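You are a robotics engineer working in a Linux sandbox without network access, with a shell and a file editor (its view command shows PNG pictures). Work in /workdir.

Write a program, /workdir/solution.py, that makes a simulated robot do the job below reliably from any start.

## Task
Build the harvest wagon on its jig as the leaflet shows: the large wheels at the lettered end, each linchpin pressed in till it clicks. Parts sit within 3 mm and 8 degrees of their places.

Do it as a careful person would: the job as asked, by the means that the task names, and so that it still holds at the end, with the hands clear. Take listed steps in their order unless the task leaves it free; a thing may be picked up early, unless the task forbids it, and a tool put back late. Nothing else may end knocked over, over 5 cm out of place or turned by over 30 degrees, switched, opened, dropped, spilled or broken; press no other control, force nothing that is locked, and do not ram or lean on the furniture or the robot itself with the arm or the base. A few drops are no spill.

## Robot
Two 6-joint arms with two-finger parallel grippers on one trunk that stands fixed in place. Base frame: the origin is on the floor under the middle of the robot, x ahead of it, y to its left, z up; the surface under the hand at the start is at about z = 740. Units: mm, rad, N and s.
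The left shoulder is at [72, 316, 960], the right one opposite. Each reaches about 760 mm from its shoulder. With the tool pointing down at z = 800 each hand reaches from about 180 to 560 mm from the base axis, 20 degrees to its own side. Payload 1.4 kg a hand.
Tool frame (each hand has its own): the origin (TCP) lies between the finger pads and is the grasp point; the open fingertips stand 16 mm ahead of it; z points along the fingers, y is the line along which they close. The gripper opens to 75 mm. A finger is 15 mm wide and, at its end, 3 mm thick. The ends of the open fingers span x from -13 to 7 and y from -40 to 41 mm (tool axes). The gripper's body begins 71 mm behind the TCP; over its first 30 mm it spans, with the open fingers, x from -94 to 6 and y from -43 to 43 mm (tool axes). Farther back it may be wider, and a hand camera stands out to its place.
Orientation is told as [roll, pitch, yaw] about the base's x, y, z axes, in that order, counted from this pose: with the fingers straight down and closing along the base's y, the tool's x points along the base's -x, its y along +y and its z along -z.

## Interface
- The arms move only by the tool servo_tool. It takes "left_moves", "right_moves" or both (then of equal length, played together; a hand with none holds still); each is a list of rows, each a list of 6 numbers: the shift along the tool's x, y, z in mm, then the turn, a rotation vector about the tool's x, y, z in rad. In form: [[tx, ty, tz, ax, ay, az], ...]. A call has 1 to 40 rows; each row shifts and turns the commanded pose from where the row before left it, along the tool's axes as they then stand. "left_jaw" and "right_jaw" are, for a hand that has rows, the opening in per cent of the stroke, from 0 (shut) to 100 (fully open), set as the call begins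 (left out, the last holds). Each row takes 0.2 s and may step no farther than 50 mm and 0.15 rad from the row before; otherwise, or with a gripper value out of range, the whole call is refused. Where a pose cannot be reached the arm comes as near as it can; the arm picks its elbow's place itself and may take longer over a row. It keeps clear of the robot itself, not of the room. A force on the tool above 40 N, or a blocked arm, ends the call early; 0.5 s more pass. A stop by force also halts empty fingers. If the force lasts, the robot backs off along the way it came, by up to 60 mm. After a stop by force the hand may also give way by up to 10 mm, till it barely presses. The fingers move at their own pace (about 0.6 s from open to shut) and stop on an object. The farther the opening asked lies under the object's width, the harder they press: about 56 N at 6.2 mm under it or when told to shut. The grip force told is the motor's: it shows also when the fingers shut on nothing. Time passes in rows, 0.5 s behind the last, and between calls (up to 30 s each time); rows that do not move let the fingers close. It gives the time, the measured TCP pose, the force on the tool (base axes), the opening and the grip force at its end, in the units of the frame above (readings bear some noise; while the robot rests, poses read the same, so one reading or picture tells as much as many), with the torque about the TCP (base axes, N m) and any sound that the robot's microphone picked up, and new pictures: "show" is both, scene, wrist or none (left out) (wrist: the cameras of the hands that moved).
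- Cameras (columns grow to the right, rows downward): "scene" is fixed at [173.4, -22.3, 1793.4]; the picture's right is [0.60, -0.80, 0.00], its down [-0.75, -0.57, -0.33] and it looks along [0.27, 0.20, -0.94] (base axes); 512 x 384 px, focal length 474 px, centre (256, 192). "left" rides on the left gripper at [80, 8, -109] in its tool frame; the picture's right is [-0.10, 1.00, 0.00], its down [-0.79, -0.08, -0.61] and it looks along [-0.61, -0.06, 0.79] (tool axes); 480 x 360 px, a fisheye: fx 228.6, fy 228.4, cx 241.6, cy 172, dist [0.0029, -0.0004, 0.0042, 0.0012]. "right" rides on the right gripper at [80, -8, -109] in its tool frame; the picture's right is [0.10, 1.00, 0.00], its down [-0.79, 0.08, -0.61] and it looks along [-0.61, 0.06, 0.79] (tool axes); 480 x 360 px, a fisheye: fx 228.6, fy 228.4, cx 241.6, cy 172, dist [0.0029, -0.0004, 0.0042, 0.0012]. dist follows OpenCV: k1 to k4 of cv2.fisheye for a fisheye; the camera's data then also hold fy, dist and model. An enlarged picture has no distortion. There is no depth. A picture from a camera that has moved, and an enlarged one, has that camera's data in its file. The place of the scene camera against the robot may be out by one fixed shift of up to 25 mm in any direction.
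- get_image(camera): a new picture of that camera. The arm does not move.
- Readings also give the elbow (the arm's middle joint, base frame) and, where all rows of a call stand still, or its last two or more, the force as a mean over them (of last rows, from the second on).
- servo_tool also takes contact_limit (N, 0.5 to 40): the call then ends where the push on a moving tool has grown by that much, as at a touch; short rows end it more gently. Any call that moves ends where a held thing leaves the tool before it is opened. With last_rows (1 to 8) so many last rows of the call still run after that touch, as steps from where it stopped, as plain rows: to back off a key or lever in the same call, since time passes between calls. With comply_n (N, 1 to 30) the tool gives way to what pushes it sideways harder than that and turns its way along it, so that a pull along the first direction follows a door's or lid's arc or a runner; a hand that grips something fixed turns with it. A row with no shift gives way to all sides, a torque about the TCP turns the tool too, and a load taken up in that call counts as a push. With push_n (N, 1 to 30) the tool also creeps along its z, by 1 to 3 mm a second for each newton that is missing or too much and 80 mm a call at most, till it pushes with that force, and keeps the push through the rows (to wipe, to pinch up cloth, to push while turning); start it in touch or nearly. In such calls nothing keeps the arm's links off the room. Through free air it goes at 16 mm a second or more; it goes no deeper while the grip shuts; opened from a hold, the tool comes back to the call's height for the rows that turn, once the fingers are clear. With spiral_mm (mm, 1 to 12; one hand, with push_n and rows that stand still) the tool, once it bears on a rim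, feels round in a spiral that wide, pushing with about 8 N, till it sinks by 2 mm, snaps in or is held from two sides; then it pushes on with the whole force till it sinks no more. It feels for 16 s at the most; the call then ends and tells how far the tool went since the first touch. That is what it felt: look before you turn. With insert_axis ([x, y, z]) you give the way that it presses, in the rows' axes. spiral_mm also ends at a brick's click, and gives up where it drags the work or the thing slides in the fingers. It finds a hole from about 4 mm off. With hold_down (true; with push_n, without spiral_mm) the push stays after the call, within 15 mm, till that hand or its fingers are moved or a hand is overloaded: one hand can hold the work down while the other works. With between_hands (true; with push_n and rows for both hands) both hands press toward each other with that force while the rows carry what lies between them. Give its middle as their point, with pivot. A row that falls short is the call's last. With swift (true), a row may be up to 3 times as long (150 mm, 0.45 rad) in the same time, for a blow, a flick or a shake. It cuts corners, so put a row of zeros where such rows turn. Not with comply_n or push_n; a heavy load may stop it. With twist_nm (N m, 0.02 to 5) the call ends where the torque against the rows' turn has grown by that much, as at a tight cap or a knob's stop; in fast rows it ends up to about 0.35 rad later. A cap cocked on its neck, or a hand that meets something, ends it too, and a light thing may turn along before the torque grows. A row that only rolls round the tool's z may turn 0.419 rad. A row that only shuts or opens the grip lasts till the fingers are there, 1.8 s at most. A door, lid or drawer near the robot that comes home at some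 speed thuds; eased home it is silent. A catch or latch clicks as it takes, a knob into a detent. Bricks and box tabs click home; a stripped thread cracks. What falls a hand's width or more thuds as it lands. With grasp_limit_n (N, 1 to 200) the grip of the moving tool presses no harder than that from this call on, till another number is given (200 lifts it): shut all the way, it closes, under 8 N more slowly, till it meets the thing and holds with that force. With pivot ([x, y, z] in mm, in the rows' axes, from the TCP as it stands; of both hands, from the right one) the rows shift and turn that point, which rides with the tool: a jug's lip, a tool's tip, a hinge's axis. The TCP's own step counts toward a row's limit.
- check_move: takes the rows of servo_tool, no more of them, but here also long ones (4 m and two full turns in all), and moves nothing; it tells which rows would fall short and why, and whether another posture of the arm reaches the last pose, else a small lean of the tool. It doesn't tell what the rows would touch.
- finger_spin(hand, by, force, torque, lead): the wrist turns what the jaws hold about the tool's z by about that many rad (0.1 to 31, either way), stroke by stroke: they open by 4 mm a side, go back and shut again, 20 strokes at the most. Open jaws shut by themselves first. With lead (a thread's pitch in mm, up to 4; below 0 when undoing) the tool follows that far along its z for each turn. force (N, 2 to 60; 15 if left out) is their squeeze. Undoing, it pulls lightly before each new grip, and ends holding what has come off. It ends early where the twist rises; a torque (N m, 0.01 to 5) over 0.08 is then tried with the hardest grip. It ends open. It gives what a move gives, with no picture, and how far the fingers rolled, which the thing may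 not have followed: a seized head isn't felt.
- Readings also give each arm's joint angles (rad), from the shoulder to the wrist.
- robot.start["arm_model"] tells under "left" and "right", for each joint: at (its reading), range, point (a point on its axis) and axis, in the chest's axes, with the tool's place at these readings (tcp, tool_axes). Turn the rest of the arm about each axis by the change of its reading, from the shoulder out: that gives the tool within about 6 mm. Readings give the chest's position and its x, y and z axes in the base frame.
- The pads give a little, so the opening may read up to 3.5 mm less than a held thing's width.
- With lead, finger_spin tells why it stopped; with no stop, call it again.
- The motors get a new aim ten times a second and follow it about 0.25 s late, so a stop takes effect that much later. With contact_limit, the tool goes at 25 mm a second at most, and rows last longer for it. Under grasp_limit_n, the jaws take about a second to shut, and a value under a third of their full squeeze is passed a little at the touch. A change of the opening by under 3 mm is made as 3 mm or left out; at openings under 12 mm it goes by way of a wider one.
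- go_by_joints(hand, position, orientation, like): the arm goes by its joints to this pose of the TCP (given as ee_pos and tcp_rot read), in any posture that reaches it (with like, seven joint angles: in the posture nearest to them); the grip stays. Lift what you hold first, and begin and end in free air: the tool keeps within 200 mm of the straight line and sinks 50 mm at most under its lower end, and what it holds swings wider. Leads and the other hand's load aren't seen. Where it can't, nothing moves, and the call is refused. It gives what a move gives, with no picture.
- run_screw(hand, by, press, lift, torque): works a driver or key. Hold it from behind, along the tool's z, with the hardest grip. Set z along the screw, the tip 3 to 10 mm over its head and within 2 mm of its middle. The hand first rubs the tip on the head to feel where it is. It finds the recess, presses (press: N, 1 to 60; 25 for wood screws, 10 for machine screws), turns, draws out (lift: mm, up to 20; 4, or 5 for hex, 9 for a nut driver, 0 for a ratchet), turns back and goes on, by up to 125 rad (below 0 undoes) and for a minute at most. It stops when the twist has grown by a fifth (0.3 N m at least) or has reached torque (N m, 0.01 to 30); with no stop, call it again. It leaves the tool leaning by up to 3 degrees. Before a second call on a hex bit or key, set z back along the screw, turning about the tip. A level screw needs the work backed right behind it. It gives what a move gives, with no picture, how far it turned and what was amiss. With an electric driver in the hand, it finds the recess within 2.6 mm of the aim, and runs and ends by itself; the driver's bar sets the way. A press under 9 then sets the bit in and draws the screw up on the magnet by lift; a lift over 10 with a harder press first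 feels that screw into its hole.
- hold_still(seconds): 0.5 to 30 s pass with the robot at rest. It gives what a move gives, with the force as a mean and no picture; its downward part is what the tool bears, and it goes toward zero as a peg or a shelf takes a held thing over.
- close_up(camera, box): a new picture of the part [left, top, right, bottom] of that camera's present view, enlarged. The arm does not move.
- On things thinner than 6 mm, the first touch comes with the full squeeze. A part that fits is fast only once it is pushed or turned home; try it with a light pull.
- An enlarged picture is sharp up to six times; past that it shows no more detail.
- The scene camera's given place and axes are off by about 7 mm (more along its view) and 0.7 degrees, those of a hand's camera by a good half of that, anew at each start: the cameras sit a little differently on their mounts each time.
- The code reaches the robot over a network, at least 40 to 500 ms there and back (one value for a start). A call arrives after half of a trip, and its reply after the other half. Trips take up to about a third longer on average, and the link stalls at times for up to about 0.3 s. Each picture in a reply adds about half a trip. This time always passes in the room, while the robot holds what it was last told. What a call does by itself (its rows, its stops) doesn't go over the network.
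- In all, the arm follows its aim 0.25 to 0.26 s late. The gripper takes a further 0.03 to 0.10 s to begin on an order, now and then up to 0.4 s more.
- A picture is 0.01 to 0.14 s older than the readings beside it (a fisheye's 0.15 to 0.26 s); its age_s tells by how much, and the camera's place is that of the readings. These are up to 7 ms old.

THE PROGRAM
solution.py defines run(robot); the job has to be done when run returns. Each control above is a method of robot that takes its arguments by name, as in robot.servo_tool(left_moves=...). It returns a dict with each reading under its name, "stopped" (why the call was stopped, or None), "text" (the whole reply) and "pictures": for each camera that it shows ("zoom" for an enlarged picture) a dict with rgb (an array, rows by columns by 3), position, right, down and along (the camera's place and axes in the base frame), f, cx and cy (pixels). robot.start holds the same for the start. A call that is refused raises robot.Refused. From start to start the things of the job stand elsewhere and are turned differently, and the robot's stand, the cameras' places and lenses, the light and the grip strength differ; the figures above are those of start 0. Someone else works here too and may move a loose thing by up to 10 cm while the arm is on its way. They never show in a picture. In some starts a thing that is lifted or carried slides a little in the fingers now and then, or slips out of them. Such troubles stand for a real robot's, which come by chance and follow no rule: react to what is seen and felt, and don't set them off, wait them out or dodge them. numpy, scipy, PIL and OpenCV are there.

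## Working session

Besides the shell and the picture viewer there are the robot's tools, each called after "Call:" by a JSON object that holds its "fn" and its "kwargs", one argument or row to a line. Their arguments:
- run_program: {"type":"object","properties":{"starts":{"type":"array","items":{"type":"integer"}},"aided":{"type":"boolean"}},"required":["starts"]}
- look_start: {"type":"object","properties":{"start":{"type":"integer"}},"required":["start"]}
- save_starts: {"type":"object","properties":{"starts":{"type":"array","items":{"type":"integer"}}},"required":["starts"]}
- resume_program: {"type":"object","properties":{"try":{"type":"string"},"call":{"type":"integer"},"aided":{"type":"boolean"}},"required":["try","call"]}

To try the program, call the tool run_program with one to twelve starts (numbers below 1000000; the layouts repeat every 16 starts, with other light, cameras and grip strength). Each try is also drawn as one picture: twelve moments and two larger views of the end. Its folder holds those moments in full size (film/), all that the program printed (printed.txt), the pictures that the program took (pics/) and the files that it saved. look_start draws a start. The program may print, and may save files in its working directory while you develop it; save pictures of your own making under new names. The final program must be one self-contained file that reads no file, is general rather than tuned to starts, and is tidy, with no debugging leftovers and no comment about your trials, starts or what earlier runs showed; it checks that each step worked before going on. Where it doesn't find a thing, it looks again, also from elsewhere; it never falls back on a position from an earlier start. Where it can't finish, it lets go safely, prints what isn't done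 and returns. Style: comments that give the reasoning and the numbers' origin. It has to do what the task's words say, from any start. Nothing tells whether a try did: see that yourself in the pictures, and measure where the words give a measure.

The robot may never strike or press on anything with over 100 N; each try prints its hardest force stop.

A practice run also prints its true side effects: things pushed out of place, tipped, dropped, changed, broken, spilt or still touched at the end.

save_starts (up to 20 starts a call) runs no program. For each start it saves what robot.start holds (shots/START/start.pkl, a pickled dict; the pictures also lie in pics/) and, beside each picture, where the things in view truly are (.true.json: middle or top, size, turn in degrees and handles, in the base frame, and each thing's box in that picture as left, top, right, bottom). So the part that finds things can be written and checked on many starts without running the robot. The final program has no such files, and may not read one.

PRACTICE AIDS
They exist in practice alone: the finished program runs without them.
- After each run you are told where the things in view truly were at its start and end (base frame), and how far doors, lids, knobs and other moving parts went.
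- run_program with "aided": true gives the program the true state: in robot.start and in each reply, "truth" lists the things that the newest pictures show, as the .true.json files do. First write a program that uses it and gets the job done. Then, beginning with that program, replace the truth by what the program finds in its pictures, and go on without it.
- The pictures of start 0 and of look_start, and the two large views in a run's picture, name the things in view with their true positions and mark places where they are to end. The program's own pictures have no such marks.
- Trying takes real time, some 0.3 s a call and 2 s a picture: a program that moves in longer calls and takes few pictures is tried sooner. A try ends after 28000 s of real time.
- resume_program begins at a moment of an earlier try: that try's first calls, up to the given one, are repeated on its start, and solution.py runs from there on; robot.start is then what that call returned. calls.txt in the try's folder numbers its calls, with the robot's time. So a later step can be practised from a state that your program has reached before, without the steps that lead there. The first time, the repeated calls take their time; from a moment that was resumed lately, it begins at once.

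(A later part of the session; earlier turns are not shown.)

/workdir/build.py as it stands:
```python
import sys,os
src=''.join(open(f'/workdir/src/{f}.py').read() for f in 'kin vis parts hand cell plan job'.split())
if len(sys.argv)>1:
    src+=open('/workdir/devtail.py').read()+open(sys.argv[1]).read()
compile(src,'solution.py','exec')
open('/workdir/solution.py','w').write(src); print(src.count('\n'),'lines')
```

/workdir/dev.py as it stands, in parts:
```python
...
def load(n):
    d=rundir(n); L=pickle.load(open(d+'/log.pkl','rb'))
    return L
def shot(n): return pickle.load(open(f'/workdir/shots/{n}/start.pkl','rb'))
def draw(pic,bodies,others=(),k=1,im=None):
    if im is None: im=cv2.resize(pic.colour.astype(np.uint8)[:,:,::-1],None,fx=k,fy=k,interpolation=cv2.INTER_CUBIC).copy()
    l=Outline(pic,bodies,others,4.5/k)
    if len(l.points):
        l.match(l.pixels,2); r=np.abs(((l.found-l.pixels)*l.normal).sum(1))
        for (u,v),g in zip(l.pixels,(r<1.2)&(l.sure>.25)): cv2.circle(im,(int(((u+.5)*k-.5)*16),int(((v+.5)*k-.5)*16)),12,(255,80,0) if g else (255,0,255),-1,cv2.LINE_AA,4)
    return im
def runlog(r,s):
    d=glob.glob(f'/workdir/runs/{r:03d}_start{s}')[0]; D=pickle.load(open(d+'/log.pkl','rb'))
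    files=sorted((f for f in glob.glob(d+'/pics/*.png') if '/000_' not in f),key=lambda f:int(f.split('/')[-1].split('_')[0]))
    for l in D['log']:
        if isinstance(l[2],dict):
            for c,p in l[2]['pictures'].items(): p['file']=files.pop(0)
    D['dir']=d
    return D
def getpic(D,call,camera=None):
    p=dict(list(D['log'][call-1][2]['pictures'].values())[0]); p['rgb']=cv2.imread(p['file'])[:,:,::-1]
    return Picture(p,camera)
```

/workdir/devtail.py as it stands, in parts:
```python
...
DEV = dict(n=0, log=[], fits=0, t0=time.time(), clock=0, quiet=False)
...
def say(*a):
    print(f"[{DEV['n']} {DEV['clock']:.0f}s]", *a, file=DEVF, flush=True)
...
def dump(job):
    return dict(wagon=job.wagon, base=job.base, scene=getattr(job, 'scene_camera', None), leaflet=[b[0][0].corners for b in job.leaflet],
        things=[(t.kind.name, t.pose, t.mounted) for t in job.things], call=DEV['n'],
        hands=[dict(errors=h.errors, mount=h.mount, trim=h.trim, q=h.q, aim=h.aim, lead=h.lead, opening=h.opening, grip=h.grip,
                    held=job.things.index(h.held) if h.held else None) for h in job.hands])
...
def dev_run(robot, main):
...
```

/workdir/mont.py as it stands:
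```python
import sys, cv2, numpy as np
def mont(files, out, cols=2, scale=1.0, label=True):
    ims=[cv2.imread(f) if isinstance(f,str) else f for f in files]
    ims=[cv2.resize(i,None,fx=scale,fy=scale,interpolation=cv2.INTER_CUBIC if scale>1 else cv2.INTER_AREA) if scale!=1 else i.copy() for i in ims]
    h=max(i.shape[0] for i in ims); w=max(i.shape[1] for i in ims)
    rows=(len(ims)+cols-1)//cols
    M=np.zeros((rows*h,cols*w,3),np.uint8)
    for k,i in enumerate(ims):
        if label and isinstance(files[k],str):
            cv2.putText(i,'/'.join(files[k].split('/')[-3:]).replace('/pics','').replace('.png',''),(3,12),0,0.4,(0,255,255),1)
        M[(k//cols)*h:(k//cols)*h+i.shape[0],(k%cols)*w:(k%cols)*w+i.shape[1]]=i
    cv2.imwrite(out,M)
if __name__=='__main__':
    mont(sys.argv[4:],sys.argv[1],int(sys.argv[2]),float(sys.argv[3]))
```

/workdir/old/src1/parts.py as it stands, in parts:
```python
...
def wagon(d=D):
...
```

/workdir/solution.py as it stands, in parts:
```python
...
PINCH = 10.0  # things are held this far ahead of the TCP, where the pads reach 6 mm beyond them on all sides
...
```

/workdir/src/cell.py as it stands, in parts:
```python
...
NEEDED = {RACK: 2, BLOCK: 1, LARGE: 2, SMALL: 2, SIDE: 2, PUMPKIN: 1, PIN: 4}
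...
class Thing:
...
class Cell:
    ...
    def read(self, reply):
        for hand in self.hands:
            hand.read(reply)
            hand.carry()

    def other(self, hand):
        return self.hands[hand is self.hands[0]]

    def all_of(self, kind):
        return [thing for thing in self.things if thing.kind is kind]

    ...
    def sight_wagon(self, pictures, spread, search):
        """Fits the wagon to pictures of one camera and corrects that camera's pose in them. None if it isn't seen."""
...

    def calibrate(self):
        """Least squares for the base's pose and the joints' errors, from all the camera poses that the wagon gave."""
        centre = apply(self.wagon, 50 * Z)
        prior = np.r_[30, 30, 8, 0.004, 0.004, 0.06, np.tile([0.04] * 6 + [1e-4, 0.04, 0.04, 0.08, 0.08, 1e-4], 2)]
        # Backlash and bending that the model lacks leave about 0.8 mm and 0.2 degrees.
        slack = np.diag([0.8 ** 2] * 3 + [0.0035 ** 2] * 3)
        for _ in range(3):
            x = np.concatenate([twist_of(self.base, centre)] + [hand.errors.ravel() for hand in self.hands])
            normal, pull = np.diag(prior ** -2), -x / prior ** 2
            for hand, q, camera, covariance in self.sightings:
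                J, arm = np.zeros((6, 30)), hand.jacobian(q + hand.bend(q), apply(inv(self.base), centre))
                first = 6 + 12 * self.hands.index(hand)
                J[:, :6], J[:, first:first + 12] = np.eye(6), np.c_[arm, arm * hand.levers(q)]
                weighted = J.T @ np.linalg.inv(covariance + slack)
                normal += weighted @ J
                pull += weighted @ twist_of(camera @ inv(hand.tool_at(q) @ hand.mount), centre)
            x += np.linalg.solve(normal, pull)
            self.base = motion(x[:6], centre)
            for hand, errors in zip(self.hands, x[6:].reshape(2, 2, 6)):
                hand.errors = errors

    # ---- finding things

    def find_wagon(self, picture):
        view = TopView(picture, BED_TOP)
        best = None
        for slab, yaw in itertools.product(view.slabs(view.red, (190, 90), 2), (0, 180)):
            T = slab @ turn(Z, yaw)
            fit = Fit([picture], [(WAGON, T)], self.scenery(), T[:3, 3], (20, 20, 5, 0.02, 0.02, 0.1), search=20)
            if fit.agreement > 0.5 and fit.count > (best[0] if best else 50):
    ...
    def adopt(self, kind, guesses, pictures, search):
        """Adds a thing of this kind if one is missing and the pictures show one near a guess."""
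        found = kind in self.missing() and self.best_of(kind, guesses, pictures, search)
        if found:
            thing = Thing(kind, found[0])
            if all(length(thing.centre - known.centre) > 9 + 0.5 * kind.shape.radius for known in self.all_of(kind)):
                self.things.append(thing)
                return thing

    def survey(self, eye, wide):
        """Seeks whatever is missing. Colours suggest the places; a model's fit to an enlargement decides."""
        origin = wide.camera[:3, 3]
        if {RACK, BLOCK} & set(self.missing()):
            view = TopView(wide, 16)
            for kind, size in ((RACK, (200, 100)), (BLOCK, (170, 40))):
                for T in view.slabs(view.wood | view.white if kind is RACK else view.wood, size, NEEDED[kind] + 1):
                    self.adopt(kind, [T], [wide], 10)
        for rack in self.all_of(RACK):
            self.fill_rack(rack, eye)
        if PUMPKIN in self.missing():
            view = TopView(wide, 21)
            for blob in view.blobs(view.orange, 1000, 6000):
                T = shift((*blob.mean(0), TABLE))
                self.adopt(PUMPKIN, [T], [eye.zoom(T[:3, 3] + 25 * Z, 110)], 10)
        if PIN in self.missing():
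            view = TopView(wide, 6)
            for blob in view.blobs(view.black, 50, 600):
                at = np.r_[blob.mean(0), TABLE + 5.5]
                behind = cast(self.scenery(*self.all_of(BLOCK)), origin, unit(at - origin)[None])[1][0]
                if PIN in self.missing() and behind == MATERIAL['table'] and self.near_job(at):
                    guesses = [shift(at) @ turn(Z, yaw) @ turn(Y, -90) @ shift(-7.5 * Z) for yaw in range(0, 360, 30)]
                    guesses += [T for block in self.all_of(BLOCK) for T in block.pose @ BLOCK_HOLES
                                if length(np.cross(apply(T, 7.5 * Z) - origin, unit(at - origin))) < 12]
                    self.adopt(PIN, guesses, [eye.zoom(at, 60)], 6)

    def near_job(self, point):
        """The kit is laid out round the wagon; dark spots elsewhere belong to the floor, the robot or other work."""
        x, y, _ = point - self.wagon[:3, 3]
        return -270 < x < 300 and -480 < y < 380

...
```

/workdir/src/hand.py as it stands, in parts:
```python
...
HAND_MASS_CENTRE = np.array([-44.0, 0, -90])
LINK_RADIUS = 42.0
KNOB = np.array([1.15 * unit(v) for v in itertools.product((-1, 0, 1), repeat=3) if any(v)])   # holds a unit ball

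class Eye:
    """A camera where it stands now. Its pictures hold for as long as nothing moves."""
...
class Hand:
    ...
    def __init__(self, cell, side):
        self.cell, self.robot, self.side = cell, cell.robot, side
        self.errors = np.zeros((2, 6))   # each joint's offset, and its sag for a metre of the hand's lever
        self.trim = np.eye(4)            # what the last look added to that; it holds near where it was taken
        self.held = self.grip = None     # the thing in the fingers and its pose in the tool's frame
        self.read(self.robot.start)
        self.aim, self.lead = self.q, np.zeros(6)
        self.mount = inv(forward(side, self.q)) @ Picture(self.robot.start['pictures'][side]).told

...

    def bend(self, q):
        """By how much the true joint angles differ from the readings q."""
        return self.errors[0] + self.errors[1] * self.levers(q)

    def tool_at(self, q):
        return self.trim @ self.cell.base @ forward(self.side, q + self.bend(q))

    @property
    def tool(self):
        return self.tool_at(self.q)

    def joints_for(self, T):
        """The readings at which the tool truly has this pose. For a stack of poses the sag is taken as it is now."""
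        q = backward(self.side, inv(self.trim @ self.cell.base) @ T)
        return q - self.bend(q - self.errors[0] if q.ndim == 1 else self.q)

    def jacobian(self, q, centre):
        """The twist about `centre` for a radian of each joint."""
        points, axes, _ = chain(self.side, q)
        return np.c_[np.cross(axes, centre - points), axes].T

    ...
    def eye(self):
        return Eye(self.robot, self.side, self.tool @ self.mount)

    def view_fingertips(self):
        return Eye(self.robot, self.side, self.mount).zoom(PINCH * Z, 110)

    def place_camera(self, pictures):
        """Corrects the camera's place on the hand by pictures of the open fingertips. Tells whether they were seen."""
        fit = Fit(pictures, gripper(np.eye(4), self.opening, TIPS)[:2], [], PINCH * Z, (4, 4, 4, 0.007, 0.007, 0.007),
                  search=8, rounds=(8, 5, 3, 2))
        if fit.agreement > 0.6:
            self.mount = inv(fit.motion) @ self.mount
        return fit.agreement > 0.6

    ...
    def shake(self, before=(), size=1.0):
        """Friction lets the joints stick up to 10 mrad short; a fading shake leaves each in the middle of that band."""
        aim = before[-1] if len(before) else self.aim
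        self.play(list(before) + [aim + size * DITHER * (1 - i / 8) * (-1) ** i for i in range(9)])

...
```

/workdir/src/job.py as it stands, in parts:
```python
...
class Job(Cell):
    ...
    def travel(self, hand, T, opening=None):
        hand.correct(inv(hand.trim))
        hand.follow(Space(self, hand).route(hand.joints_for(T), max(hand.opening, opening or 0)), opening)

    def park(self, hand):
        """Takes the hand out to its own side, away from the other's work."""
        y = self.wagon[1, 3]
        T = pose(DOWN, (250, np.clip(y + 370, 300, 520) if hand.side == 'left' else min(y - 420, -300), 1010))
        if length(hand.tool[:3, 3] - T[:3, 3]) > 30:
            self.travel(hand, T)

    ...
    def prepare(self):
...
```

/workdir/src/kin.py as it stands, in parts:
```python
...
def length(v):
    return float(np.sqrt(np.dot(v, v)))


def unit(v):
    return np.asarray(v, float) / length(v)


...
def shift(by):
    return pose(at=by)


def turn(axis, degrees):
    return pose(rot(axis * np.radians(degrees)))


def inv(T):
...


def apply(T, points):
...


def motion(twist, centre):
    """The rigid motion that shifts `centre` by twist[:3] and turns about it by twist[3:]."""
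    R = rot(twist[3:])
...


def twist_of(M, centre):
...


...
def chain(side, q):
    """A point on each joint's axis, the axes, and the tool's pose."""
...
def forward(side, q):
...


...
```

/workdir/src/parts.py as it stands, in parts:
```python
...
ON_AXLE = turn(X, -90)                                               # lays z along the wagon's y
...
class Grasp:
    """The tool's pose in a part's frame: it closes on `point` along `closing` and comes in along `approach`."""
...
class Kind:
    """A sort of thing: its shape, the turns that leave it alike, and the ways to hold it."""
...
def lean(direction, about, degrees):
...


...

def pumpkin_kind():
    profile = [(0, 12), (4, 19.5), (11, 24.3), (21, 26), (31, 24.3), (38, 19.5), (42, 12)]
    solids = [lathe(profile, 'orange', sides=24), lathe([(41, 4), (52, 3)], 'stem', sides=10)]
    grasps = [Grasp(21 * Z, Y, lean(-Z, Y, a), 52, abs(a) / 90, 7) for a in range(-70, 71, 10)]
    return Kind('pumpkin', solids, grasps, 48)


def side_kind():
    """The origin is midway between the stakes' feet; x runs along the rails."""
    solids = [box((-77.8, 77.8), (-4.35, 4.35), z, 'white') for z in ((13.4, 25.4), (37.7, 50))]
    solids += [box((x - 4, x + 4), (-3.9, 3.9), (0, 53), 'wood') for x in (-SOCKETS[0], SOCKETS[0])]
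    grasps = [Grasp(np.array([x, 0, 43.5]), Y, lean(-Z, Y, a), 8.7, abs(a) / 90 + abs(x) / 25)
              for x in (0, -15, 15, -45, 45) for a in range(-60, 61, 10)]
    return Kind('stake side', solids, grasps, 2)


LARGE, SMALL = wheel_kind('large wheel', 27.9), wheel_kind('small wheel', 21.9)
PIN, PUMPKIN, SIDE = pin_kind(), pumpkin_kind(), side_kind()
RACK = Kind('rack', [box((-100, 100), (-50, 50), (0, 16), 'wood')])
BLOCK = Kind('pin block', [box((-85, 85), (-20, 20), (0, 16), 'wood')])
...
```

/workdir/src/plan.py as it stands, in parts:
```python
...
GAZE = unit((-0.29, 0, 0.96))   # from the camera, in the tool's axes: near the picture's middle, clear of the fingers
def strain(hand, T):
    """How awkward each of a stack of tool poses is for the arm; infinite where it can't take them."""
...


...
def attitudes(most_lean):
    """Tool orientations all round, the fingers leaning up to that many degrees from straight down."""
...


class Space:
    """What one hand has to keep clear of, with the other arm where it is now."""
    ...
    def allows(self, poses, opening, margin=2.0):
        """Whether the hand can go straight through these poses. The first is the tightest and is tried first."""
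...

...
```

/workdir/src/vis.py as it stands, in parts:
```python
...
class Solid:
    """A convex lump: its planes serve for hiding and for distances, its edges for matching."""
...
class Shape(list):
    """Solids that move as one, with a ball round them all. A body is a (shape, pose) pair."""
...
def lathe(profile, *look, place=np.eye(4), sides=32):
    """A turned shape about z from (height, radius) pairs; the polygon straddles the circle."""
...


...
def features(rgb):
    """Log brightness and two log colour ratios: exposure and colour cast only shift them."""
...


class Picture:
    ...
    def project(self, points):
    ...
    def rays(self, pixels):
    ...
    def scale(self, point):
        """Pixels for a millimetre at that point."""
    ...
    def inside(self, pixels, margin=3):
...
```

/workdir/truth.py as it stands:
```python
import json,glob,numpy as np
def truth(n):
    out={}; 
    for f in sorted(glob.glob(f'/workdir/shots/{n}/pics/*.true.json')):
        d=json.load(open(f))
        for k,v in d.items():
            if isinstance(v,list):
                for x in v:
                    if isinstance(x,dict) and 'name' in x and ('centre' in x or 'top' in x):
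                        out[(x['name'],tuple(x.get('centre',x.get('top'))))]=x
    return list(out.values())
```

View /workdir/v/c.png

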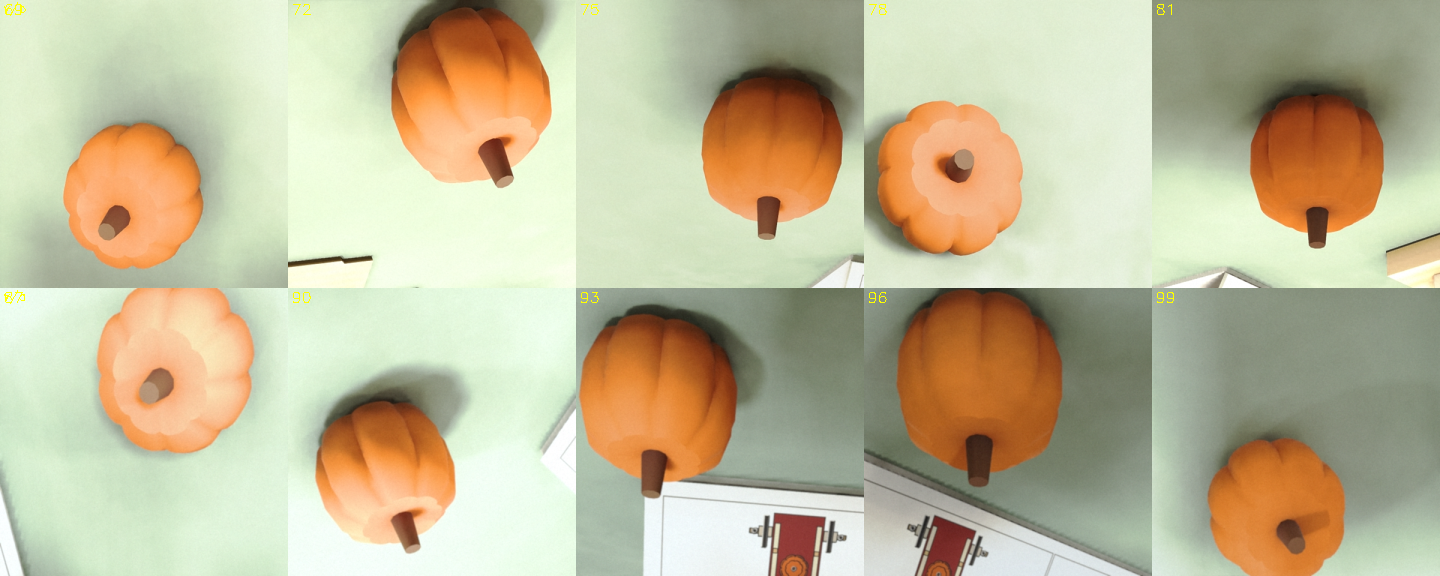

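```bash
cd /workdir; cat > pk.py <<'E'
from dev import *
from scipy.optimize import least_squares
def lobes(zs,rs,k):
    t=np.radians(np.linspace(-22.5,22.5,7)); w=1-k+k*np.abs(np.cos(4*t))
    P=np.array([(r*a*np.cos(b),r*a*np.sin(b),z) for z,r in zip(zs,rs) for a,b in zip(w,t)]+[(0,0,zs[0]),(0,0,zs[-1])])
    return [apply(turn(Z,45*i),P) for i in range(8)]
def sil(p,pts,B):
    d=[]
    for P in pts:
        e=ConvexHull(p.project(P)).equations; d.append((B@e[:,:2].T+e[:,2]).max(1))
    return np.min(d,0)
V=[]
for s,calls in ((0,(69,72,75,78,81)),(6,(87,90,93,96,99))):
    D=runlog(11,s); st=dict(D['snaps'])['prep']; T=[t[1] for t in st['things'] if t[0]=='pumpkin'][0]
    for c in calls:
        p=getpic(D,c,D['cams'][c]); rgb=cv2.resize(p.colour,None,fx=3,fy=3,interpolation=cv2.INTER_LINEAR); F=features(rgb)[...,1]
        m=((rgb[...,0]-rgb[...,1])>.5*np.percentile((rgb[...,0]-rgb[...,1])[F>.35],30)-5).astype(np.uint8)
        C=max(cv2.findContours(m,cv2.RETR_EXTERNAL,cv2.CHAIN_APPROX_NONE)[0],key=len)[::12,0]; B=(C+.5)/3-.5
        near=cv2.dilate(((F>.3)&(features(rgb)[...,2]<.25)&(rgb[...,0]<175)&(rgb[...,0]/rgb[...,1]<1.9)).astype(np.uint8),np.ones((5,5)))
        B=B[p.inside(B)]
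        V.append((p,B,T[:3,3].copy(),int(s==6)))
def unpack(x): return [0,x[0],x[1],x[2],x[3]],x[4:9],x[9]
def res(x,full=False):
    L=lobes(*unpack(x)); R=[]
    for i,(p,B,at,g) in enumerate(V):
        T=shift(at+np.r_[x[14+2*i:16+2*i],0])@turn(Z,x[10+g]); 
        t=np.arange(12)*np.pi/6; stem=np.vstack([np.c_[r*np.cos(t),r*np.sin(t),z+0*t] for r,z in ((4.6,x[3]),(x[13],x[12]))])
        R.append(sil(p,[apply(T,P) for P in L+[stem]],B)/p.scale(at))
    return R if full else np.concatenate(R)
x=np.r_[8,20,32,40,19,25,27,25,17,.08,0,0,52,3,np.zeros(20)].astype(float)
for i,(p,B,at,g) in enumerate(V):
    r=p.rays(B.mean(0))[0]; e=p.camera[:3,3]; x[14+2*i:16+2*i]=(e+r*(762-e[2])/r[2]-at)[:2]
free=np.r_[14:34]
def solve(free,n=12):
    def f(v):
        y=x.copy(); y[free]=v; return res(y)
    x[free]=least_squares(f,x[free],loss='soft_l1',f_scale=.2,max_nfev=n,diff_step=None).x
solve(free,6)
for g in (0,1):
    sc=[]
    for a in range(0,45,5): x[10+g]=a; sc.append(np.abs(res(x)).mean())
    x[10+g]=5*np.argmin(sc)
solve(np.arange(34),20)
print(x[:14]); print(x[14:].reshape(-1,2).T); print([np.median(np.abs(r)).round(2) for r in res(x,True)])
ims=[]
for i,(p,B,at,g) in enumerate(V):
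    T=shift(at+np.r_[x[14+2*i:16+2*i],0])@turn(Z,x[10+g])
    ims.append(draw(p,[(Shape([Solid(P,'orange') for P in lobes(*unpack(x))]+[lathe([(x[3],4.6),(x[12],x[13])],'stem',sides=12)]),T)]))
mont([ims[i] for i in (1,3,4,6,7,9)],'v/a.png',3,1)
E
time python3 pk.py
```

```text
[ 3.06 18.43 31.25 35.48 20.91 24.2  27.16 23.8  18.63  0.08 25.7  17.44 49.29  2.53]
[[-1.33 -1.61 -0.31 -3.12 -0.79  1.04  2.53  4.73  3.61  0.74]
 [ 0.05 -0.14  0.36  3.29  2.77 -1.24 -6.09 -2.15  1.35 -3.33]]
[np.float64(0.36), np.float64(0.17), np.float64(0.33), np.float64(0.28), np.float64(0.26), np.float64(0.26), np.float64(0.24), np.float64(0.35), np.float64(0.58), np.float64(0.25)]
real	0m16.443s
user	0m11.882s
sys	0m0.511s
```

View /workdir/v/a.png

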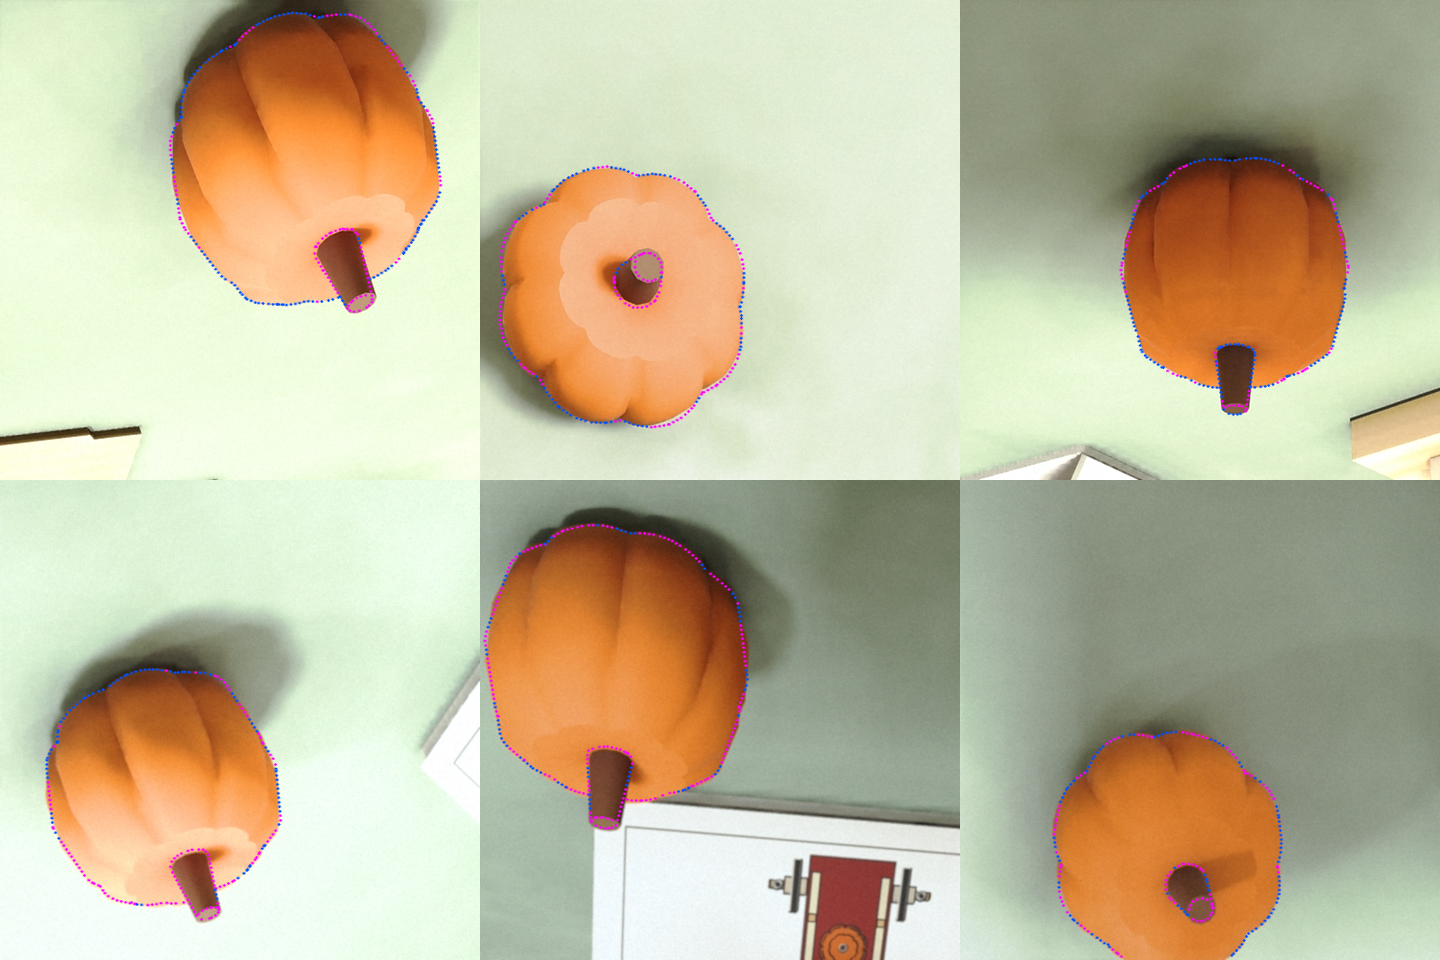

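```bash
cd /workdir; python3 - <<'E'
s=open('src/parts.py').read()
a=s.index('def pumpkin_kind'); b=s.index('def side_kind')
s=s[:a]+'''def pumpkin_kind():
    """Eight lobes, whose grooves are 8 per cent deep, and a stem."""
    profile = [(0, 17), (5.5, 23.9), (20.5, 27.1), (33.5, 23.8), (38.2, 18)]
    t = np.radians(np.linspace(-22.5, 22.5, 7))
    arc = np.c_[np.cos(t), np.sin(t), 0 * t] * (0.92 + 0.08 * np.cos(4 * t))[:, None]
    lobe = np.vstack([np.vstack([r * arc, 0 * Z]) + z * Z for z, r in profile])
    solids = [Solid(apply(turn(Z, a), lobe), 'orange') for a in range(0, 360, 45)]
    solids.append(lathe([(38, 4.5), (52, 2.9)], 'stem', sides=12))
    grasps = [Grasp(20.5 * Z, Y, lean(-Z, Y, a), 54, abs(a) / 90, 7) for a in range(-70, 71, 10)]
    return Kind('pumpkin', solids, grasps, 48)


'''+s[b:]
open('src/parts.py','w').write(s)
s=open('src/cell.py').read()
s=s.replace('''            if all(length(thing.centre - known.centre) > 9 + 0.5 * kind.shape.radius for known in self.all_of(kind)):
''','''            apart = [length(thing.centre - known.centre) for known in self.all_of(kind)]
            if self.near_job(thing.centre) and min(apart, default=np.inf) > 9 + 0.5 * kind.shape.radius:
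''')
s=s.replace("return -270 < x < 300 and -480 < y < 380","return -250 < x < 300 and -480 < y < 380")
s=s.replace("""                self.adopt(PUMPKIN, [T], [eye.zoom(T[:3, 3] + 25 * Z, 110)], 10)""","""                self.adopt(PUMPKIN, [T @ turn(Z, a) for a in (0, 15, 30)], [eye.zoom(T[:3, 3] + 25 * Z, 130)], 10)""")
s=s.replace("""NEEDED[kind] + 1):
                    self.adopt""","""NEEDED[kind] + 2):
                    self.adopt""")
open('src/cell.py','w').write(s)
E
cat > e_cal.py <<'E'
def main(job):
    job.survey=lambda *a:None
    job.prepare()
    centre=apply(job.wagon,50*Z); rng=np.random.default_rng(1)
    for hand in job.hands[::-1]:
        job.park(job.other(hand))
        sp=Space(job,hand)
        P=np.concatenate([shift(centre)@attitudes(65)@shift(-hand.mount[:3,3]-d*unit(GAZE+(a,b,0))) for d in (230,300,400) for a,b in ((0,0),(-.3,0),(0,.3),(0,-.3))])
        P=P[np.isfinite(strain(hand,P))&(P[:,2,3]>880)]; P=P[rng.permutation(len(P))]
        P=np.array(list(itertools.islice((T for T in P if sp.allows([T],75,25)),500)))
        for k in range(20):
            w=(2,2,2,1,1,.7); Q=[s[1] for s in job.sightings if s[0] is hand]
            i=cdist(hand.joints_for(P)*w,np.array(Q)*w).min(1).argmax(); T=P[i]; P=np.delete(P,i,0)
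            try:
                job.travel(hand,T); hand.shake()
            except Trouble as e: say(e); continue
            zoom=hand.eye().zoom(centre,280)
            if job.sight_wagon([zoom],(15,15,15,.03,.03,.03),20):
                fit=job.sight_wagon([zoom],(10,10,10,.03,.03,.03),0)
                if fit: job.sightings.append((hand,hand.q,zoom.camera,fit.covariance)); job.calibrate()
    DEV['snaps']=[('S',[(h.side,q,c,v) for h,q,c,v in job.sightings])]
def run(robot): dev_run(robot,main)
E
python3 build.py e_cal.py
```

```text
1255 lines
```

Call:
{"fn": "run_program", "kwargs": {
  "starts": [6,9]
}}

```text
start 6: the program ran to its end; ended at 414 s after 166 calls; force stops 0; side effects: none; picture: runs/012_start6/film.png
truly, at the start (base frame, mm): large wheel middle [331.0, 103.0, 775.0], turned -174.0 degrees; small wheel middle [441.0, 114.0, 769.0], turned 6.0 degrees; stake side middle [383.0, 169.0, 769.0], turned -84.0 degrees; large wheel middle [324.0, -194.0, 775.0], turned -178.0 degrees; small wheel middle [434.0, -190.0, 769.0], turned 2.0 degrees; stake side middle [384.0, -252.0, 769.0], turned -88.0 degrees; wagon pumpkin middle [591.0, -276.0, 766.0], turned -6.0 degrees; linchpin middle [230.0, 120.0, 745.0], turned 28.0 degrees; linchpin middle [231.0, 79.0, 745.0], turned 137.0 degrees; linchpin middle [216.0, -92.0, 745.0], turned 137.0 degrees; linchpin middle [246.0, -161.0, 745.0], turned 35.0 degrees; linchpin block middle [270.0, -30.0, 748.0], turned -90.0 degrees; wagon bed middle [457.0, -30.0, 805.0], turned -90.0 degrees; wheel rack middle [383.0, -222.0, 748.0], turned -88.0 degrees; wheel rack middle [386.0, 139.0, 748.0], turned -84.0 degrees
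truly, at the end (base frame, mm): large wheel middle [331.0, 103.0, 775.0], turned -174.0 degrees; small wheel middle [441.0, 114.0, 769.0], turned 6.0 degrees; stake side middle [383.0, 169.0, 769.0], turned -84.0 degrees; large wheel middle [324.0, -194.0, 775.0], turned -178.0 degrees; small wheel middle [434.0, -190.0, 769.0], turned 2.0 degrees; stake side middle [384.0, -252.0, 769.0], turned -88.0 degrees; wagon pumpkin middle [591.0, -276.0, 766.0], turned -6.0 degrees; linchpin middle [230.0, 120.0, 745.0], turned 28.0 degrees; linchpin middle [231.0, 79.0, 745.0], turned 137.0 degrees; linchpin middle [216.0, -92.0, 745.0], turned 137.0 degrees; linchpin middle [246.0, -161.0, 745.0], turned 35.0 degrees; wheel rack middle [386.0, 139.0, 748.0], turned -84.0 degrees; wagon bed middle [457.0, -30.0, 805.0], turned -90.0 degrees; brown kit box right front ear middle [269.0, -571.0, 741.0], turned to -0.0 degrees (shut 90.0, open 0.0); linchpin block middle [270.0, -30.0, 748.0], turned -90.0 degrees; brown kit box inner wall middle [380.0, -518.0, 741.0], turned to 0.0 degrees (shut 90.0, open 0.0)
truly, parts that move: brown kit box right front ear turns from 90 (shut) to 0 (open) degrees: -0 at the start, -0 to -0 on the way, -0 at the end; brown kit box inner wall turns from 90 (shut) to 0 (open) degrees: 0 at the start, 0 to 0 on the way, 0 at the end; brown kit box wall top turns from 90 (shut) to 0 (open) degrees: -0 at the start, -0 to -0 on the way, -0 at the end; brown kit box front wall turns from 90 (shut) to 0 (open) degrees: -0 at the start, -0 to -0 on the way, -0 at the end; brown kit box right side turns from 90 (shut) to 0 (open) degrees: 0 at the start, 0 to 0 on the way, 0 at the end

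start 9: the program ran to its end; ended at 454 s after 168 calls; force stops 0; side effects: none; picture: runs/012_start9/film.png
truly, at the start (base frame, mm): large wheel middle [468.0, 234.0, 775.0], turned 173.0 degrees; small wheel middle [577.0, 222.0, 769.0], turned -7.0 degrees; stake side middle [532.0, 287.0, 769.0], turned -97.0 degrees; large wheel middle [389.0, -66.0, 775.0], turned 172.0 degrees; small wheel middle [498.0, -82.0, 769.0], turned -8.0 degrees; stake side middle [438.0, -134.0, 769.0], turned -98.0 degrees; wagon pumpkin middle [610.0, -155.0, 766.0], turned -173.0 degrees; linchpin middle [316.0, 224.0, 745.0], turned 47.0 degrees; linchpin middle [366.0, 261.0, 745.0], turned -129.0 degrees; linchpin middle [261.0, 26.0, 745.0], turned 169.0 degrees; linchpin middle [288.0, -73.0, 745.0], turned -131.0 degrees; brown kit box right front ear middle [319.0, -471.0, 741.0], turned to -0.0 degrees (shut 90.0, open 0.0); brown kit box inner wall middle [430.0, -418.0, 741.0], turned to 0.0 degrees (shut 90.0, open 0.0); brown kit box wall top middle [430.0, -445.0, 741.0], turned to -0.0 degrees (shut 90.0, open 0.0); brown kit box front wall middle [430.0, -473.0, 741.0], turned to -0.0 degrees (shut 90.0, open 0.0); brown kit box right side middle [319.0, -578.0, 741.0], turned to 0.0 degrees (shut 90.0, open 0.0)
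truly, at the end (base frame, mm): large wheel middle [468.0, 234.0, 775.0], turned 173.0 degrees; small wheel middle [577.0, 222.0, 769.0], turned -7.0 degrees; stake side middle [532.0, 287.0, 769.0], turned -97.0 degrees; large wheel middle [389.0, -66.0, 775.0], turned 172.0 degrees; small wheel middle [498.0, -82.0, 769.0], turned -8.0 degrees; stake side middle [438.0, -134.0, 769.0], turned -98.0 degrees; wagon pumpkin middle [610.0, -155.0, 766.0], turned -173.0 degrees; linchpin middle [316.0, 224.0, 745.0], turned 47.0 degrees; linchpin middle [366.0, 261.0, 745.0], turned -129.0 degrees; linchpin middle [261.0, 26.0, 745.0], turned 169.0 degrees; linchpin middle [288.0, -73.0, 745.0], turned -131.0 degrees; wagon bed middle [508.0, 70.0, 805.0], turned -90.0 degrees; wheel rack middle [529.0, 257.0, 748.0], turned -97.0 degrees; linchpin block middle [320.0, 70.0, 748.0], turned -90.0 degrees; brown kit box right front ear middle [319.0, -471.0, 741.0], turned to -0.0 degrees (shut 90.0, open 0.0); wheel rack middle [442.0, -104.0, 748.0], turned -98.0 degrees
truly, parts that move: brown kit box right front ear turns from 90 (shut) to 0 (open) degrees: -0 at the start, -0 to -0 on the way, -0 at the end; brown kit box inner wall turns from 90 (shut) to 0 (open) degrees: 0 at the start, 0 to 0 on the way, 0 at the end; brown kit box wall top turns from 90 (shut) to 0 (open) degrees: -0 at the start, -0 to -0 on the way, -0 at the end; brown kit box front wall turns from 90 (shut) to 0 (open) degrees: -0 at the start, -0 to -0 on the way, -0 at the end; brown kit box right side turns from 90 (shut) to 0 (open) degrees: 0 at the start, 0 to 0 on the way, 0 at the end
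```

```bash
cd /workdir; tail -1 runs/012_start6/dev.txt; cat > cv.py <<'E'
from dev import *
from scipy.optimize import least_squares
HM=HAND_MASS_CENTRE
def levers(side,q):
    p,a,T=chain(side,q); return (np.cross(apply(T,HM)-p,-Z)*a).sum(1)/1000
def model(x,side,q,mount,c):
    k=6+(side=='right')*18
    return motion(x[:6],c)@forward(side,q+x[k:k+6]+x[k+6:k+12]*levers(side,q))@mount@motion(x[k+12:k+18],np.zeros(3))
def fit(S,mounts,c,pm,sag=(1e-4,.04,.04,.08,.08,1e-4)):
    prior=np.r_[30,30,8,.004,.004,.06,np.tile(np.r_[[.04]*6,sag,pm],2)]
    W=[np.linalg.cholesky(np.linalg.inv(v+np.diag([.8**2]*3+[.0035**2]*3))).T for *_,v in S]
    def f(y):
        x=y*prior
        return np.r_[np.concatenate([w@twist_of(cam@inv(model(x,s,q,mounts[s],c)),c) for (s,q,cam,v),w in zip(S,W)]),y]
    return least_squares(f,np.zeros(42),max_nfev=5).x*prior
def errs(x,S,mounts,c):
    out=[]
    for s,q,cam,v in S:
        M=model(x,s,q,mounts[s],c); tip=apply(M@inv(mounts[s]),10*Z); t=twist_of(cam@inv(M),tip); out.append(np.r_[t[:3],np.degrees(t[3:])])
    return np.array(out)
for st in (6,9):
    D=runlog(12,st); S=D['snaps'][0][1]; e=D['snaps'][-1][1]; c=apply(e['wagon'],50*Z)
    mounts={s:h['mount'] for s,h in zip(('left','right'),e['hands'])}
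    print(st,len(S))
    for name,pm in (('plain',[1e-4]*6),('camrot',[1e-4]*3+[.007]*3),('cam6',[2]*3+[.007]*3),('camfree',[10]*3+[.05]*3)):
        x=fit(S,mounts,c,pm); E=errs(x,S,mounts,c)
        x8=fit(S[:8],mounts,c,pm); E8=errs(x8,S[8:],mounts,c)
        print(name,'all',np.sqrt((E**2).mean(0)),'from 8',np.sqrt((E8**2).mean(0)))
        if name in('plain','camfree'):
            print('   base',x[:3],np.degrees(x[3:6]))
            for k in (6,24): print('   ',np.degrees(x[k:k+12]),x[k+12:k+15],np.degrees(x[k+15:k+18]))
E
python3 cv.py
```

```text
[166 413s] real 243 cpu 23 pictures 65
6 48
plain all [0.8  0.84 0.64 0.22 0.21 0.18] from 8 [1.19 1.35 1.23 0.33 0.29 0.23]
   base [ 7.88 10.83  4.24] [ 0.14 -0.69  3.14]
    [ 1.68  0.12 -0.03 -2.41 -1.18 -0.52 -0.    1.31 -0.3   3.63  2.58 -0.  ] [ 0. -0. -0.] [0. 0. 0.]
    [-1.57  0.21 -0.28  2.81  2.21 -0.94 -0.    1.58  1.01  4.36  5.89 -0.  ] [ 0. -0. -0.] [0.01 0.   0.  ]
camrot all [0.81 0.83 0.56 0.2  0.18 0.12] from 8 [1.22 1.31 1.15 0.28 0.26 0.18]
cam6 all [0.76 0.77 0.56 0.19 0.18 0.1 ] from 8 [1.19 1.36 1.15 0.3  0.25 0.22]
camfree all [0.76 0.77 0.56 0.19 0.18 0.1 ] from 8 [1.17 1.4  1.22 0.29 0.24 0.23]
   base [ 8.13 10.45  3.63] [ 0.16 -0.69  3.07]
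    [ 1.67  0.06 -0.02 -2.42 -1.19 -0.19  0.    1.38 -0.11  2.61  1.71 -0.  ] [ 0.15  0.87 -0.53] [ 0.11 -0.06  0.29]
    [-1.51  0.34 -0.3   2.86  2.23 -0.49 -0.    1.28  0.73  4.2   4.68 -0.  ] [-1.43  1.01 -0.47] [ 0.28  0.39 -0.33]
9 48
plain all [0.74 1.06 0.74 0.28 0.29 0.29] from 8 [1.7  1.5  1.52 0.35 0.37 0.35]
   base [11.29  2.37  2.59] [ 0.1  -0.29 -0.01]
    [-0.73 -0.4   0.13  0.15 -2.16  1.74 -0.    1.61  0.34  4.46  4.49  0.  ] [ 0. -0. -0.] [0.01 0.01 0.  ]
    [ 0.14 -0.87 -0.    0.21  0.88 -1.44 -0.    2.35  0.66  3.14  3.76 -0.  ] [ 0. -0. -0.] [0.01 0.01 0.  ]
camrot all [0.86 1.   0.64 0.19 0.18 0.17] from 8 [1.41 1.06 0.91 0.23 0.3  0.21]
cam6 all [0.54 0.72 0.67 0.16 0.14 0.12] from 8 [1.23 0.96 0.84 0.23 0.28 0.21]
camfree all [0.52 0.71 0.68 0.16 0.14 0.12] from 8 [0.99 1.03 0.84 0.21 0.24 0.19]
   base [12.02  3.    0.96] [ 0.1  -0.3   0.09]
    [-0.68 -0.42  0.19  0.2  -2.23  0.85  0.    1.43  0.03  3.42  4.79 -0.  ] [-2.38  1.78 -0.89] [ 0.46  0.72 -0.59]
    [ 0.12 -0.7   0.38  0.26  0.93 -0.68 -0.    1.95 -0.7   2.82  1.97 -0.  ] [-1.91  1.7  -1.95] [ 0.27  0.68 -0.39]
```

```bash
cd /workdir; python3 - <<'E'
s=open('src/cell.py').read()
a=s.index('    def calibrate'); b=s.index('    # ---- finding things')
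s=s[:a]+'''    def calibrate(self):
        """Least squares for the base's pose and the arms' errors, from all the camera poses that the wagon gave."""
        centre = apply(self.wagon, 50 * Z)
        usual = np.r_[np.zeros(6), USUAL_ERRORS, USUAL_ERRORS]
        spread = np.r_[30, 30, 8, 0.004, 0.008, 0.06, ERROR_SPREAD, ERROR_SPREAD]
        # Backlash and bending that the model lacks leave about 0.8 mm and 0.2 degrees.
        slack = np.diag([0.8 ** 2] * 3 + [0.0035 ** 2] * 3)
        for _ in range(3):
            x = np.concatenate([twist_of(self.base, centre)] + [hand.errors for hand in self.hands])
            normal, pull = np.diag(spread ** -2), (usual - x) / spread ** 2
            for hand, q, camera, covariance in self.sightings:
                T, arm = hand.tool_at(q), hand.jacobian(q + hand.bend(q), apply(inv(self.base), centre))
                tilt = np.c_[np.cross(T[:3, :3].T, centre - apply(T, PINCH * Z)), T[:3, :3].T].T
                own = np.c_[arm, arm * hand.levers(q), tilt]
                J = np.hstack([np.eye(6)] + [own * (hand is other) for other in self.hands])
                weighted = J.T @ np.linalg.inv(covariance + slack)
                normal += weighted @ J
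                pull += weighted @ twist_of(camera @ inv(T @ hand.mount), centre)
            x += np.linalg.solve(normal, pull)
            self.base = motion(x[:6], centre)
            for hand, errors in zip(self.hands, np.split(x[6:], 2)):
                hand.errors = errors

'''+s[b:]
open('src/cell.py','w').write(s)
s=open('src/hand.py').read()
s=s.replace("""        self.errors = np.zeros((2, 6))   # each joint's offset, and its sag for a metre of the hand's lever
""","""        self.errors = USUAL_ERRORS
""")
s=s.replace("LINK_RADIUS = 42.0\n","""# An arm's errors in rad: six joint offsets, six sags for a metre of the hand's lever, three tilts of the camera.
# The sags are those of this kind of arm, measured by its camera; the calibration refines all fifteen.
USUAL_ERRORS = np.r_[np.zeros(6), 0, 0.026, 0.005, 0.058, 0.058, 0, np.zeros(3)]
ERROR_SPREAD = np.r_[np.full(6, 0.04), 1e-4, 0.012, 0.012, 0.03, 0.03, 1e-4, np.full(3, 0.008)]
LINK_RADIUS = 42.0
""")
s=s.replace("self.mount = inv(forward(side, self.q)) @","self.seat = inv(forward(side, self.q)) @")
s=s.replace("self.errors[0] + self.errors[1] * self.levers(q)","self.errors[:6] + self.errors[6:12] * self.levers(q)").replace("q - self.errors[0] if","q - self.errors[:6] if")
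s=s.replace('''    def joints_for(self, T):''','''    @property
    def mount(self):
        """The camera's pose on the tool. It is tilted about the fingertips, which so keep their place in its view."""
        return motion(np.r_[0, 0, 0, self.errors[12:]], PINCH * Z) @ self.seat

    def joints_for(self, T):''')
s=s.replace("return Eye(self.robot, self.side, self.mount).zoom(PINCH * Z, 110)","return Eye(self.robot, self.side, self.seat).zoom(PINCH * Z, 110)")
s=s.replace("self.mount = inv(fit.motion) @ self.mount","self.seat = inv(fit.motion) @ self.seat")
s=s.replace("(4, 4, 4, 0.007, 0.007, 0.007)","(4, 4, 4, 0.003, 0.003, 0.003)")
open('src/hand.py','w').write(s)
s=open('devtail.py').read()
s=s.replace("mount=h.mount","seat=h.seat")
open('devtail.py','w').write(s)
E
```

```text
(no output)
```

```bash
cd /workdir; cat > lay.py <<'E'
from dev import *
from truth import truth
LAY=pickle.load(open('/workdir/v/layouts.pkl','rb'))
class FakeRobot:
    Refused=RuntimeError
    def __init__(s,n): s.start=shot(n)
def layout(n,cls=None):
    c=(cls or Job)(FakeRobot(n)); T=truth(n); g=lambda k:[t for t in T if t['name']==k]
    w,th,lf=LAY[n]; off=np.zeros(3)
    mine=[t[1][:3,3] for t in th if t[0] in('large wheel','small wheel')]
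    d=[min((np.array(t['centre'])-m for m in mine),key=length) for t in g('large wheel')+g('small wheel')]
    off=np.median([v for v in d if length(v)<40],0)*(1,1,0)
    c.wagon=shift(w[:3,3]+off)
    c.leaflet=[(Shape([Solid([(x+.35*z+off[0],y+off[1],740+z) for x,y,_ in lf for z in (0,300)])]),np.eye(4))]
    for k,kind in (('large wheel',LARGE),('small wheel',SMALL)):
        for t in g(k): c.things.append(Thing(kind,shift((*t['centre'][:2],774.5 if kind is LARGE else 768.5))@turn(Z,t[TURN])@ON_AXLE))
    for t in g('stake side'):
        P=shift((*t['centre'][:2],743))@turn(Z,t[TURN]+90); c.things.append(Thing(SIDE,P))
        s=1 if t['centre'][1]>c.wagon[1,3] else -1
        c.things.append(Thing(RACK,P@shift((0,-30*s*np.sign(P[0,0]),-3))))
    for t in g('wagon pumpkin'): c.things.append(Thing(PUMPKIN,shift((*t['centre'][:2],740))))
    for t in g('linchpin'):
        if t['centre'][2]>750: c.things.append(Thing(PIN,shift((*t['centre'][:2],756))))
        else: c.things.append(Thing(PIN,shift((*t['centre'][:2],745.5))@turn(Z,t[TURN]+PINYAW)@turn(Y,90)@shift(-1*Z)))
    for name,P in th:
        if name=='pin block': c.things.append(Thing(BLOCK,shift(off)@P))
    return c
TURN=[k for k in truth(6)[0] if 'turn' in k][0]; PINYAW=0
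if __name__=='__main__':
    D=runlog(11,6)
    for name,P,m in D['snaps'][0][1]['things']:
        if name=='linchpin': print(P[:2,3],np.degrees(np.arctan2(P[1,2],P[0,2])))
    print([(t['centre'],t[TURN]) for t in truth(6) if t['name']=='linchpin'])
    for n in range(16): c=layout(n); print(n,c.wagon[:2,3],{k.name:len(c.all_of(k)) for k in NEEDED if len(c.all_of(k))!=NEEDED[k]})
E
python3 lay.py
```

```text
Traceback (most recent call last):
  File "/workdir/lay.py", line 28, in <module>
    TURN=[k for k in truth(6)[0] if 'turn' in k][0]; PINYAW=0
         ~~~~~~~~~~~~~~~~~~~~~~~~~~~~~~~~~~~~~~~^^^
IndexError: list index out of range
```

```bash
cd /workdir; python3 -c "
from truth import truth
print(truth(6)[0])"; sed -i "s/TURN=\[k for k in truth(6)\[0\] if 'turn' in k\]\[0\]/TURN='yaw_deg' if 'yaw_deg' in truth(6)[0] else 'yaw'/" lay.py; python3 lay.py
```

```text
{'name': 'large wheel', 'centre': [331.0, 103.0, 775.0], 'size': [55.0, 55.0, 24.0], 'yaw': -174.0, 'tilt': 90, 'foot_top_z': [747.0, 802.0], 'box': [227, 166, 242, 184]}
[233.82  72.  ] -42.1857864625948
[233.9  112.78] -150.86746431864688
[ 252.41 -169.81] -144.16145838136347
[ 220.96 -100.22] -43.25259353683887
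[([230.0, 120.0, 745.0], 28.0), ([231.0, 79.0, 745.0], 137.0), ([216.0, -92.0, 745.0], 137.0), ([246.0, -161.0, 745.0], 35.0)]
0 [479.62 171.15] {}
1 [479.44 220.  ] {}
2 [428.98 169.26] {}
3 [479.9  169.27] {}
4 [478.64 270.21] {}
5 [531.11 170.73] {}
6 [431.75 -27.38] {}
7 [479.66 221.82] {}
8 [530.02 270.19] {'linchpin': 3}
9 [479.37  70.04] {}
10 [480.12 121.82] {}
11 [530.33 170.17] {}
12 [431.42 -28.6 ] {}
13 [429.29  70.44] {}
14 [579.23 169.75] {'linchpin': 3}
15 [430.42 169.56] {}
```

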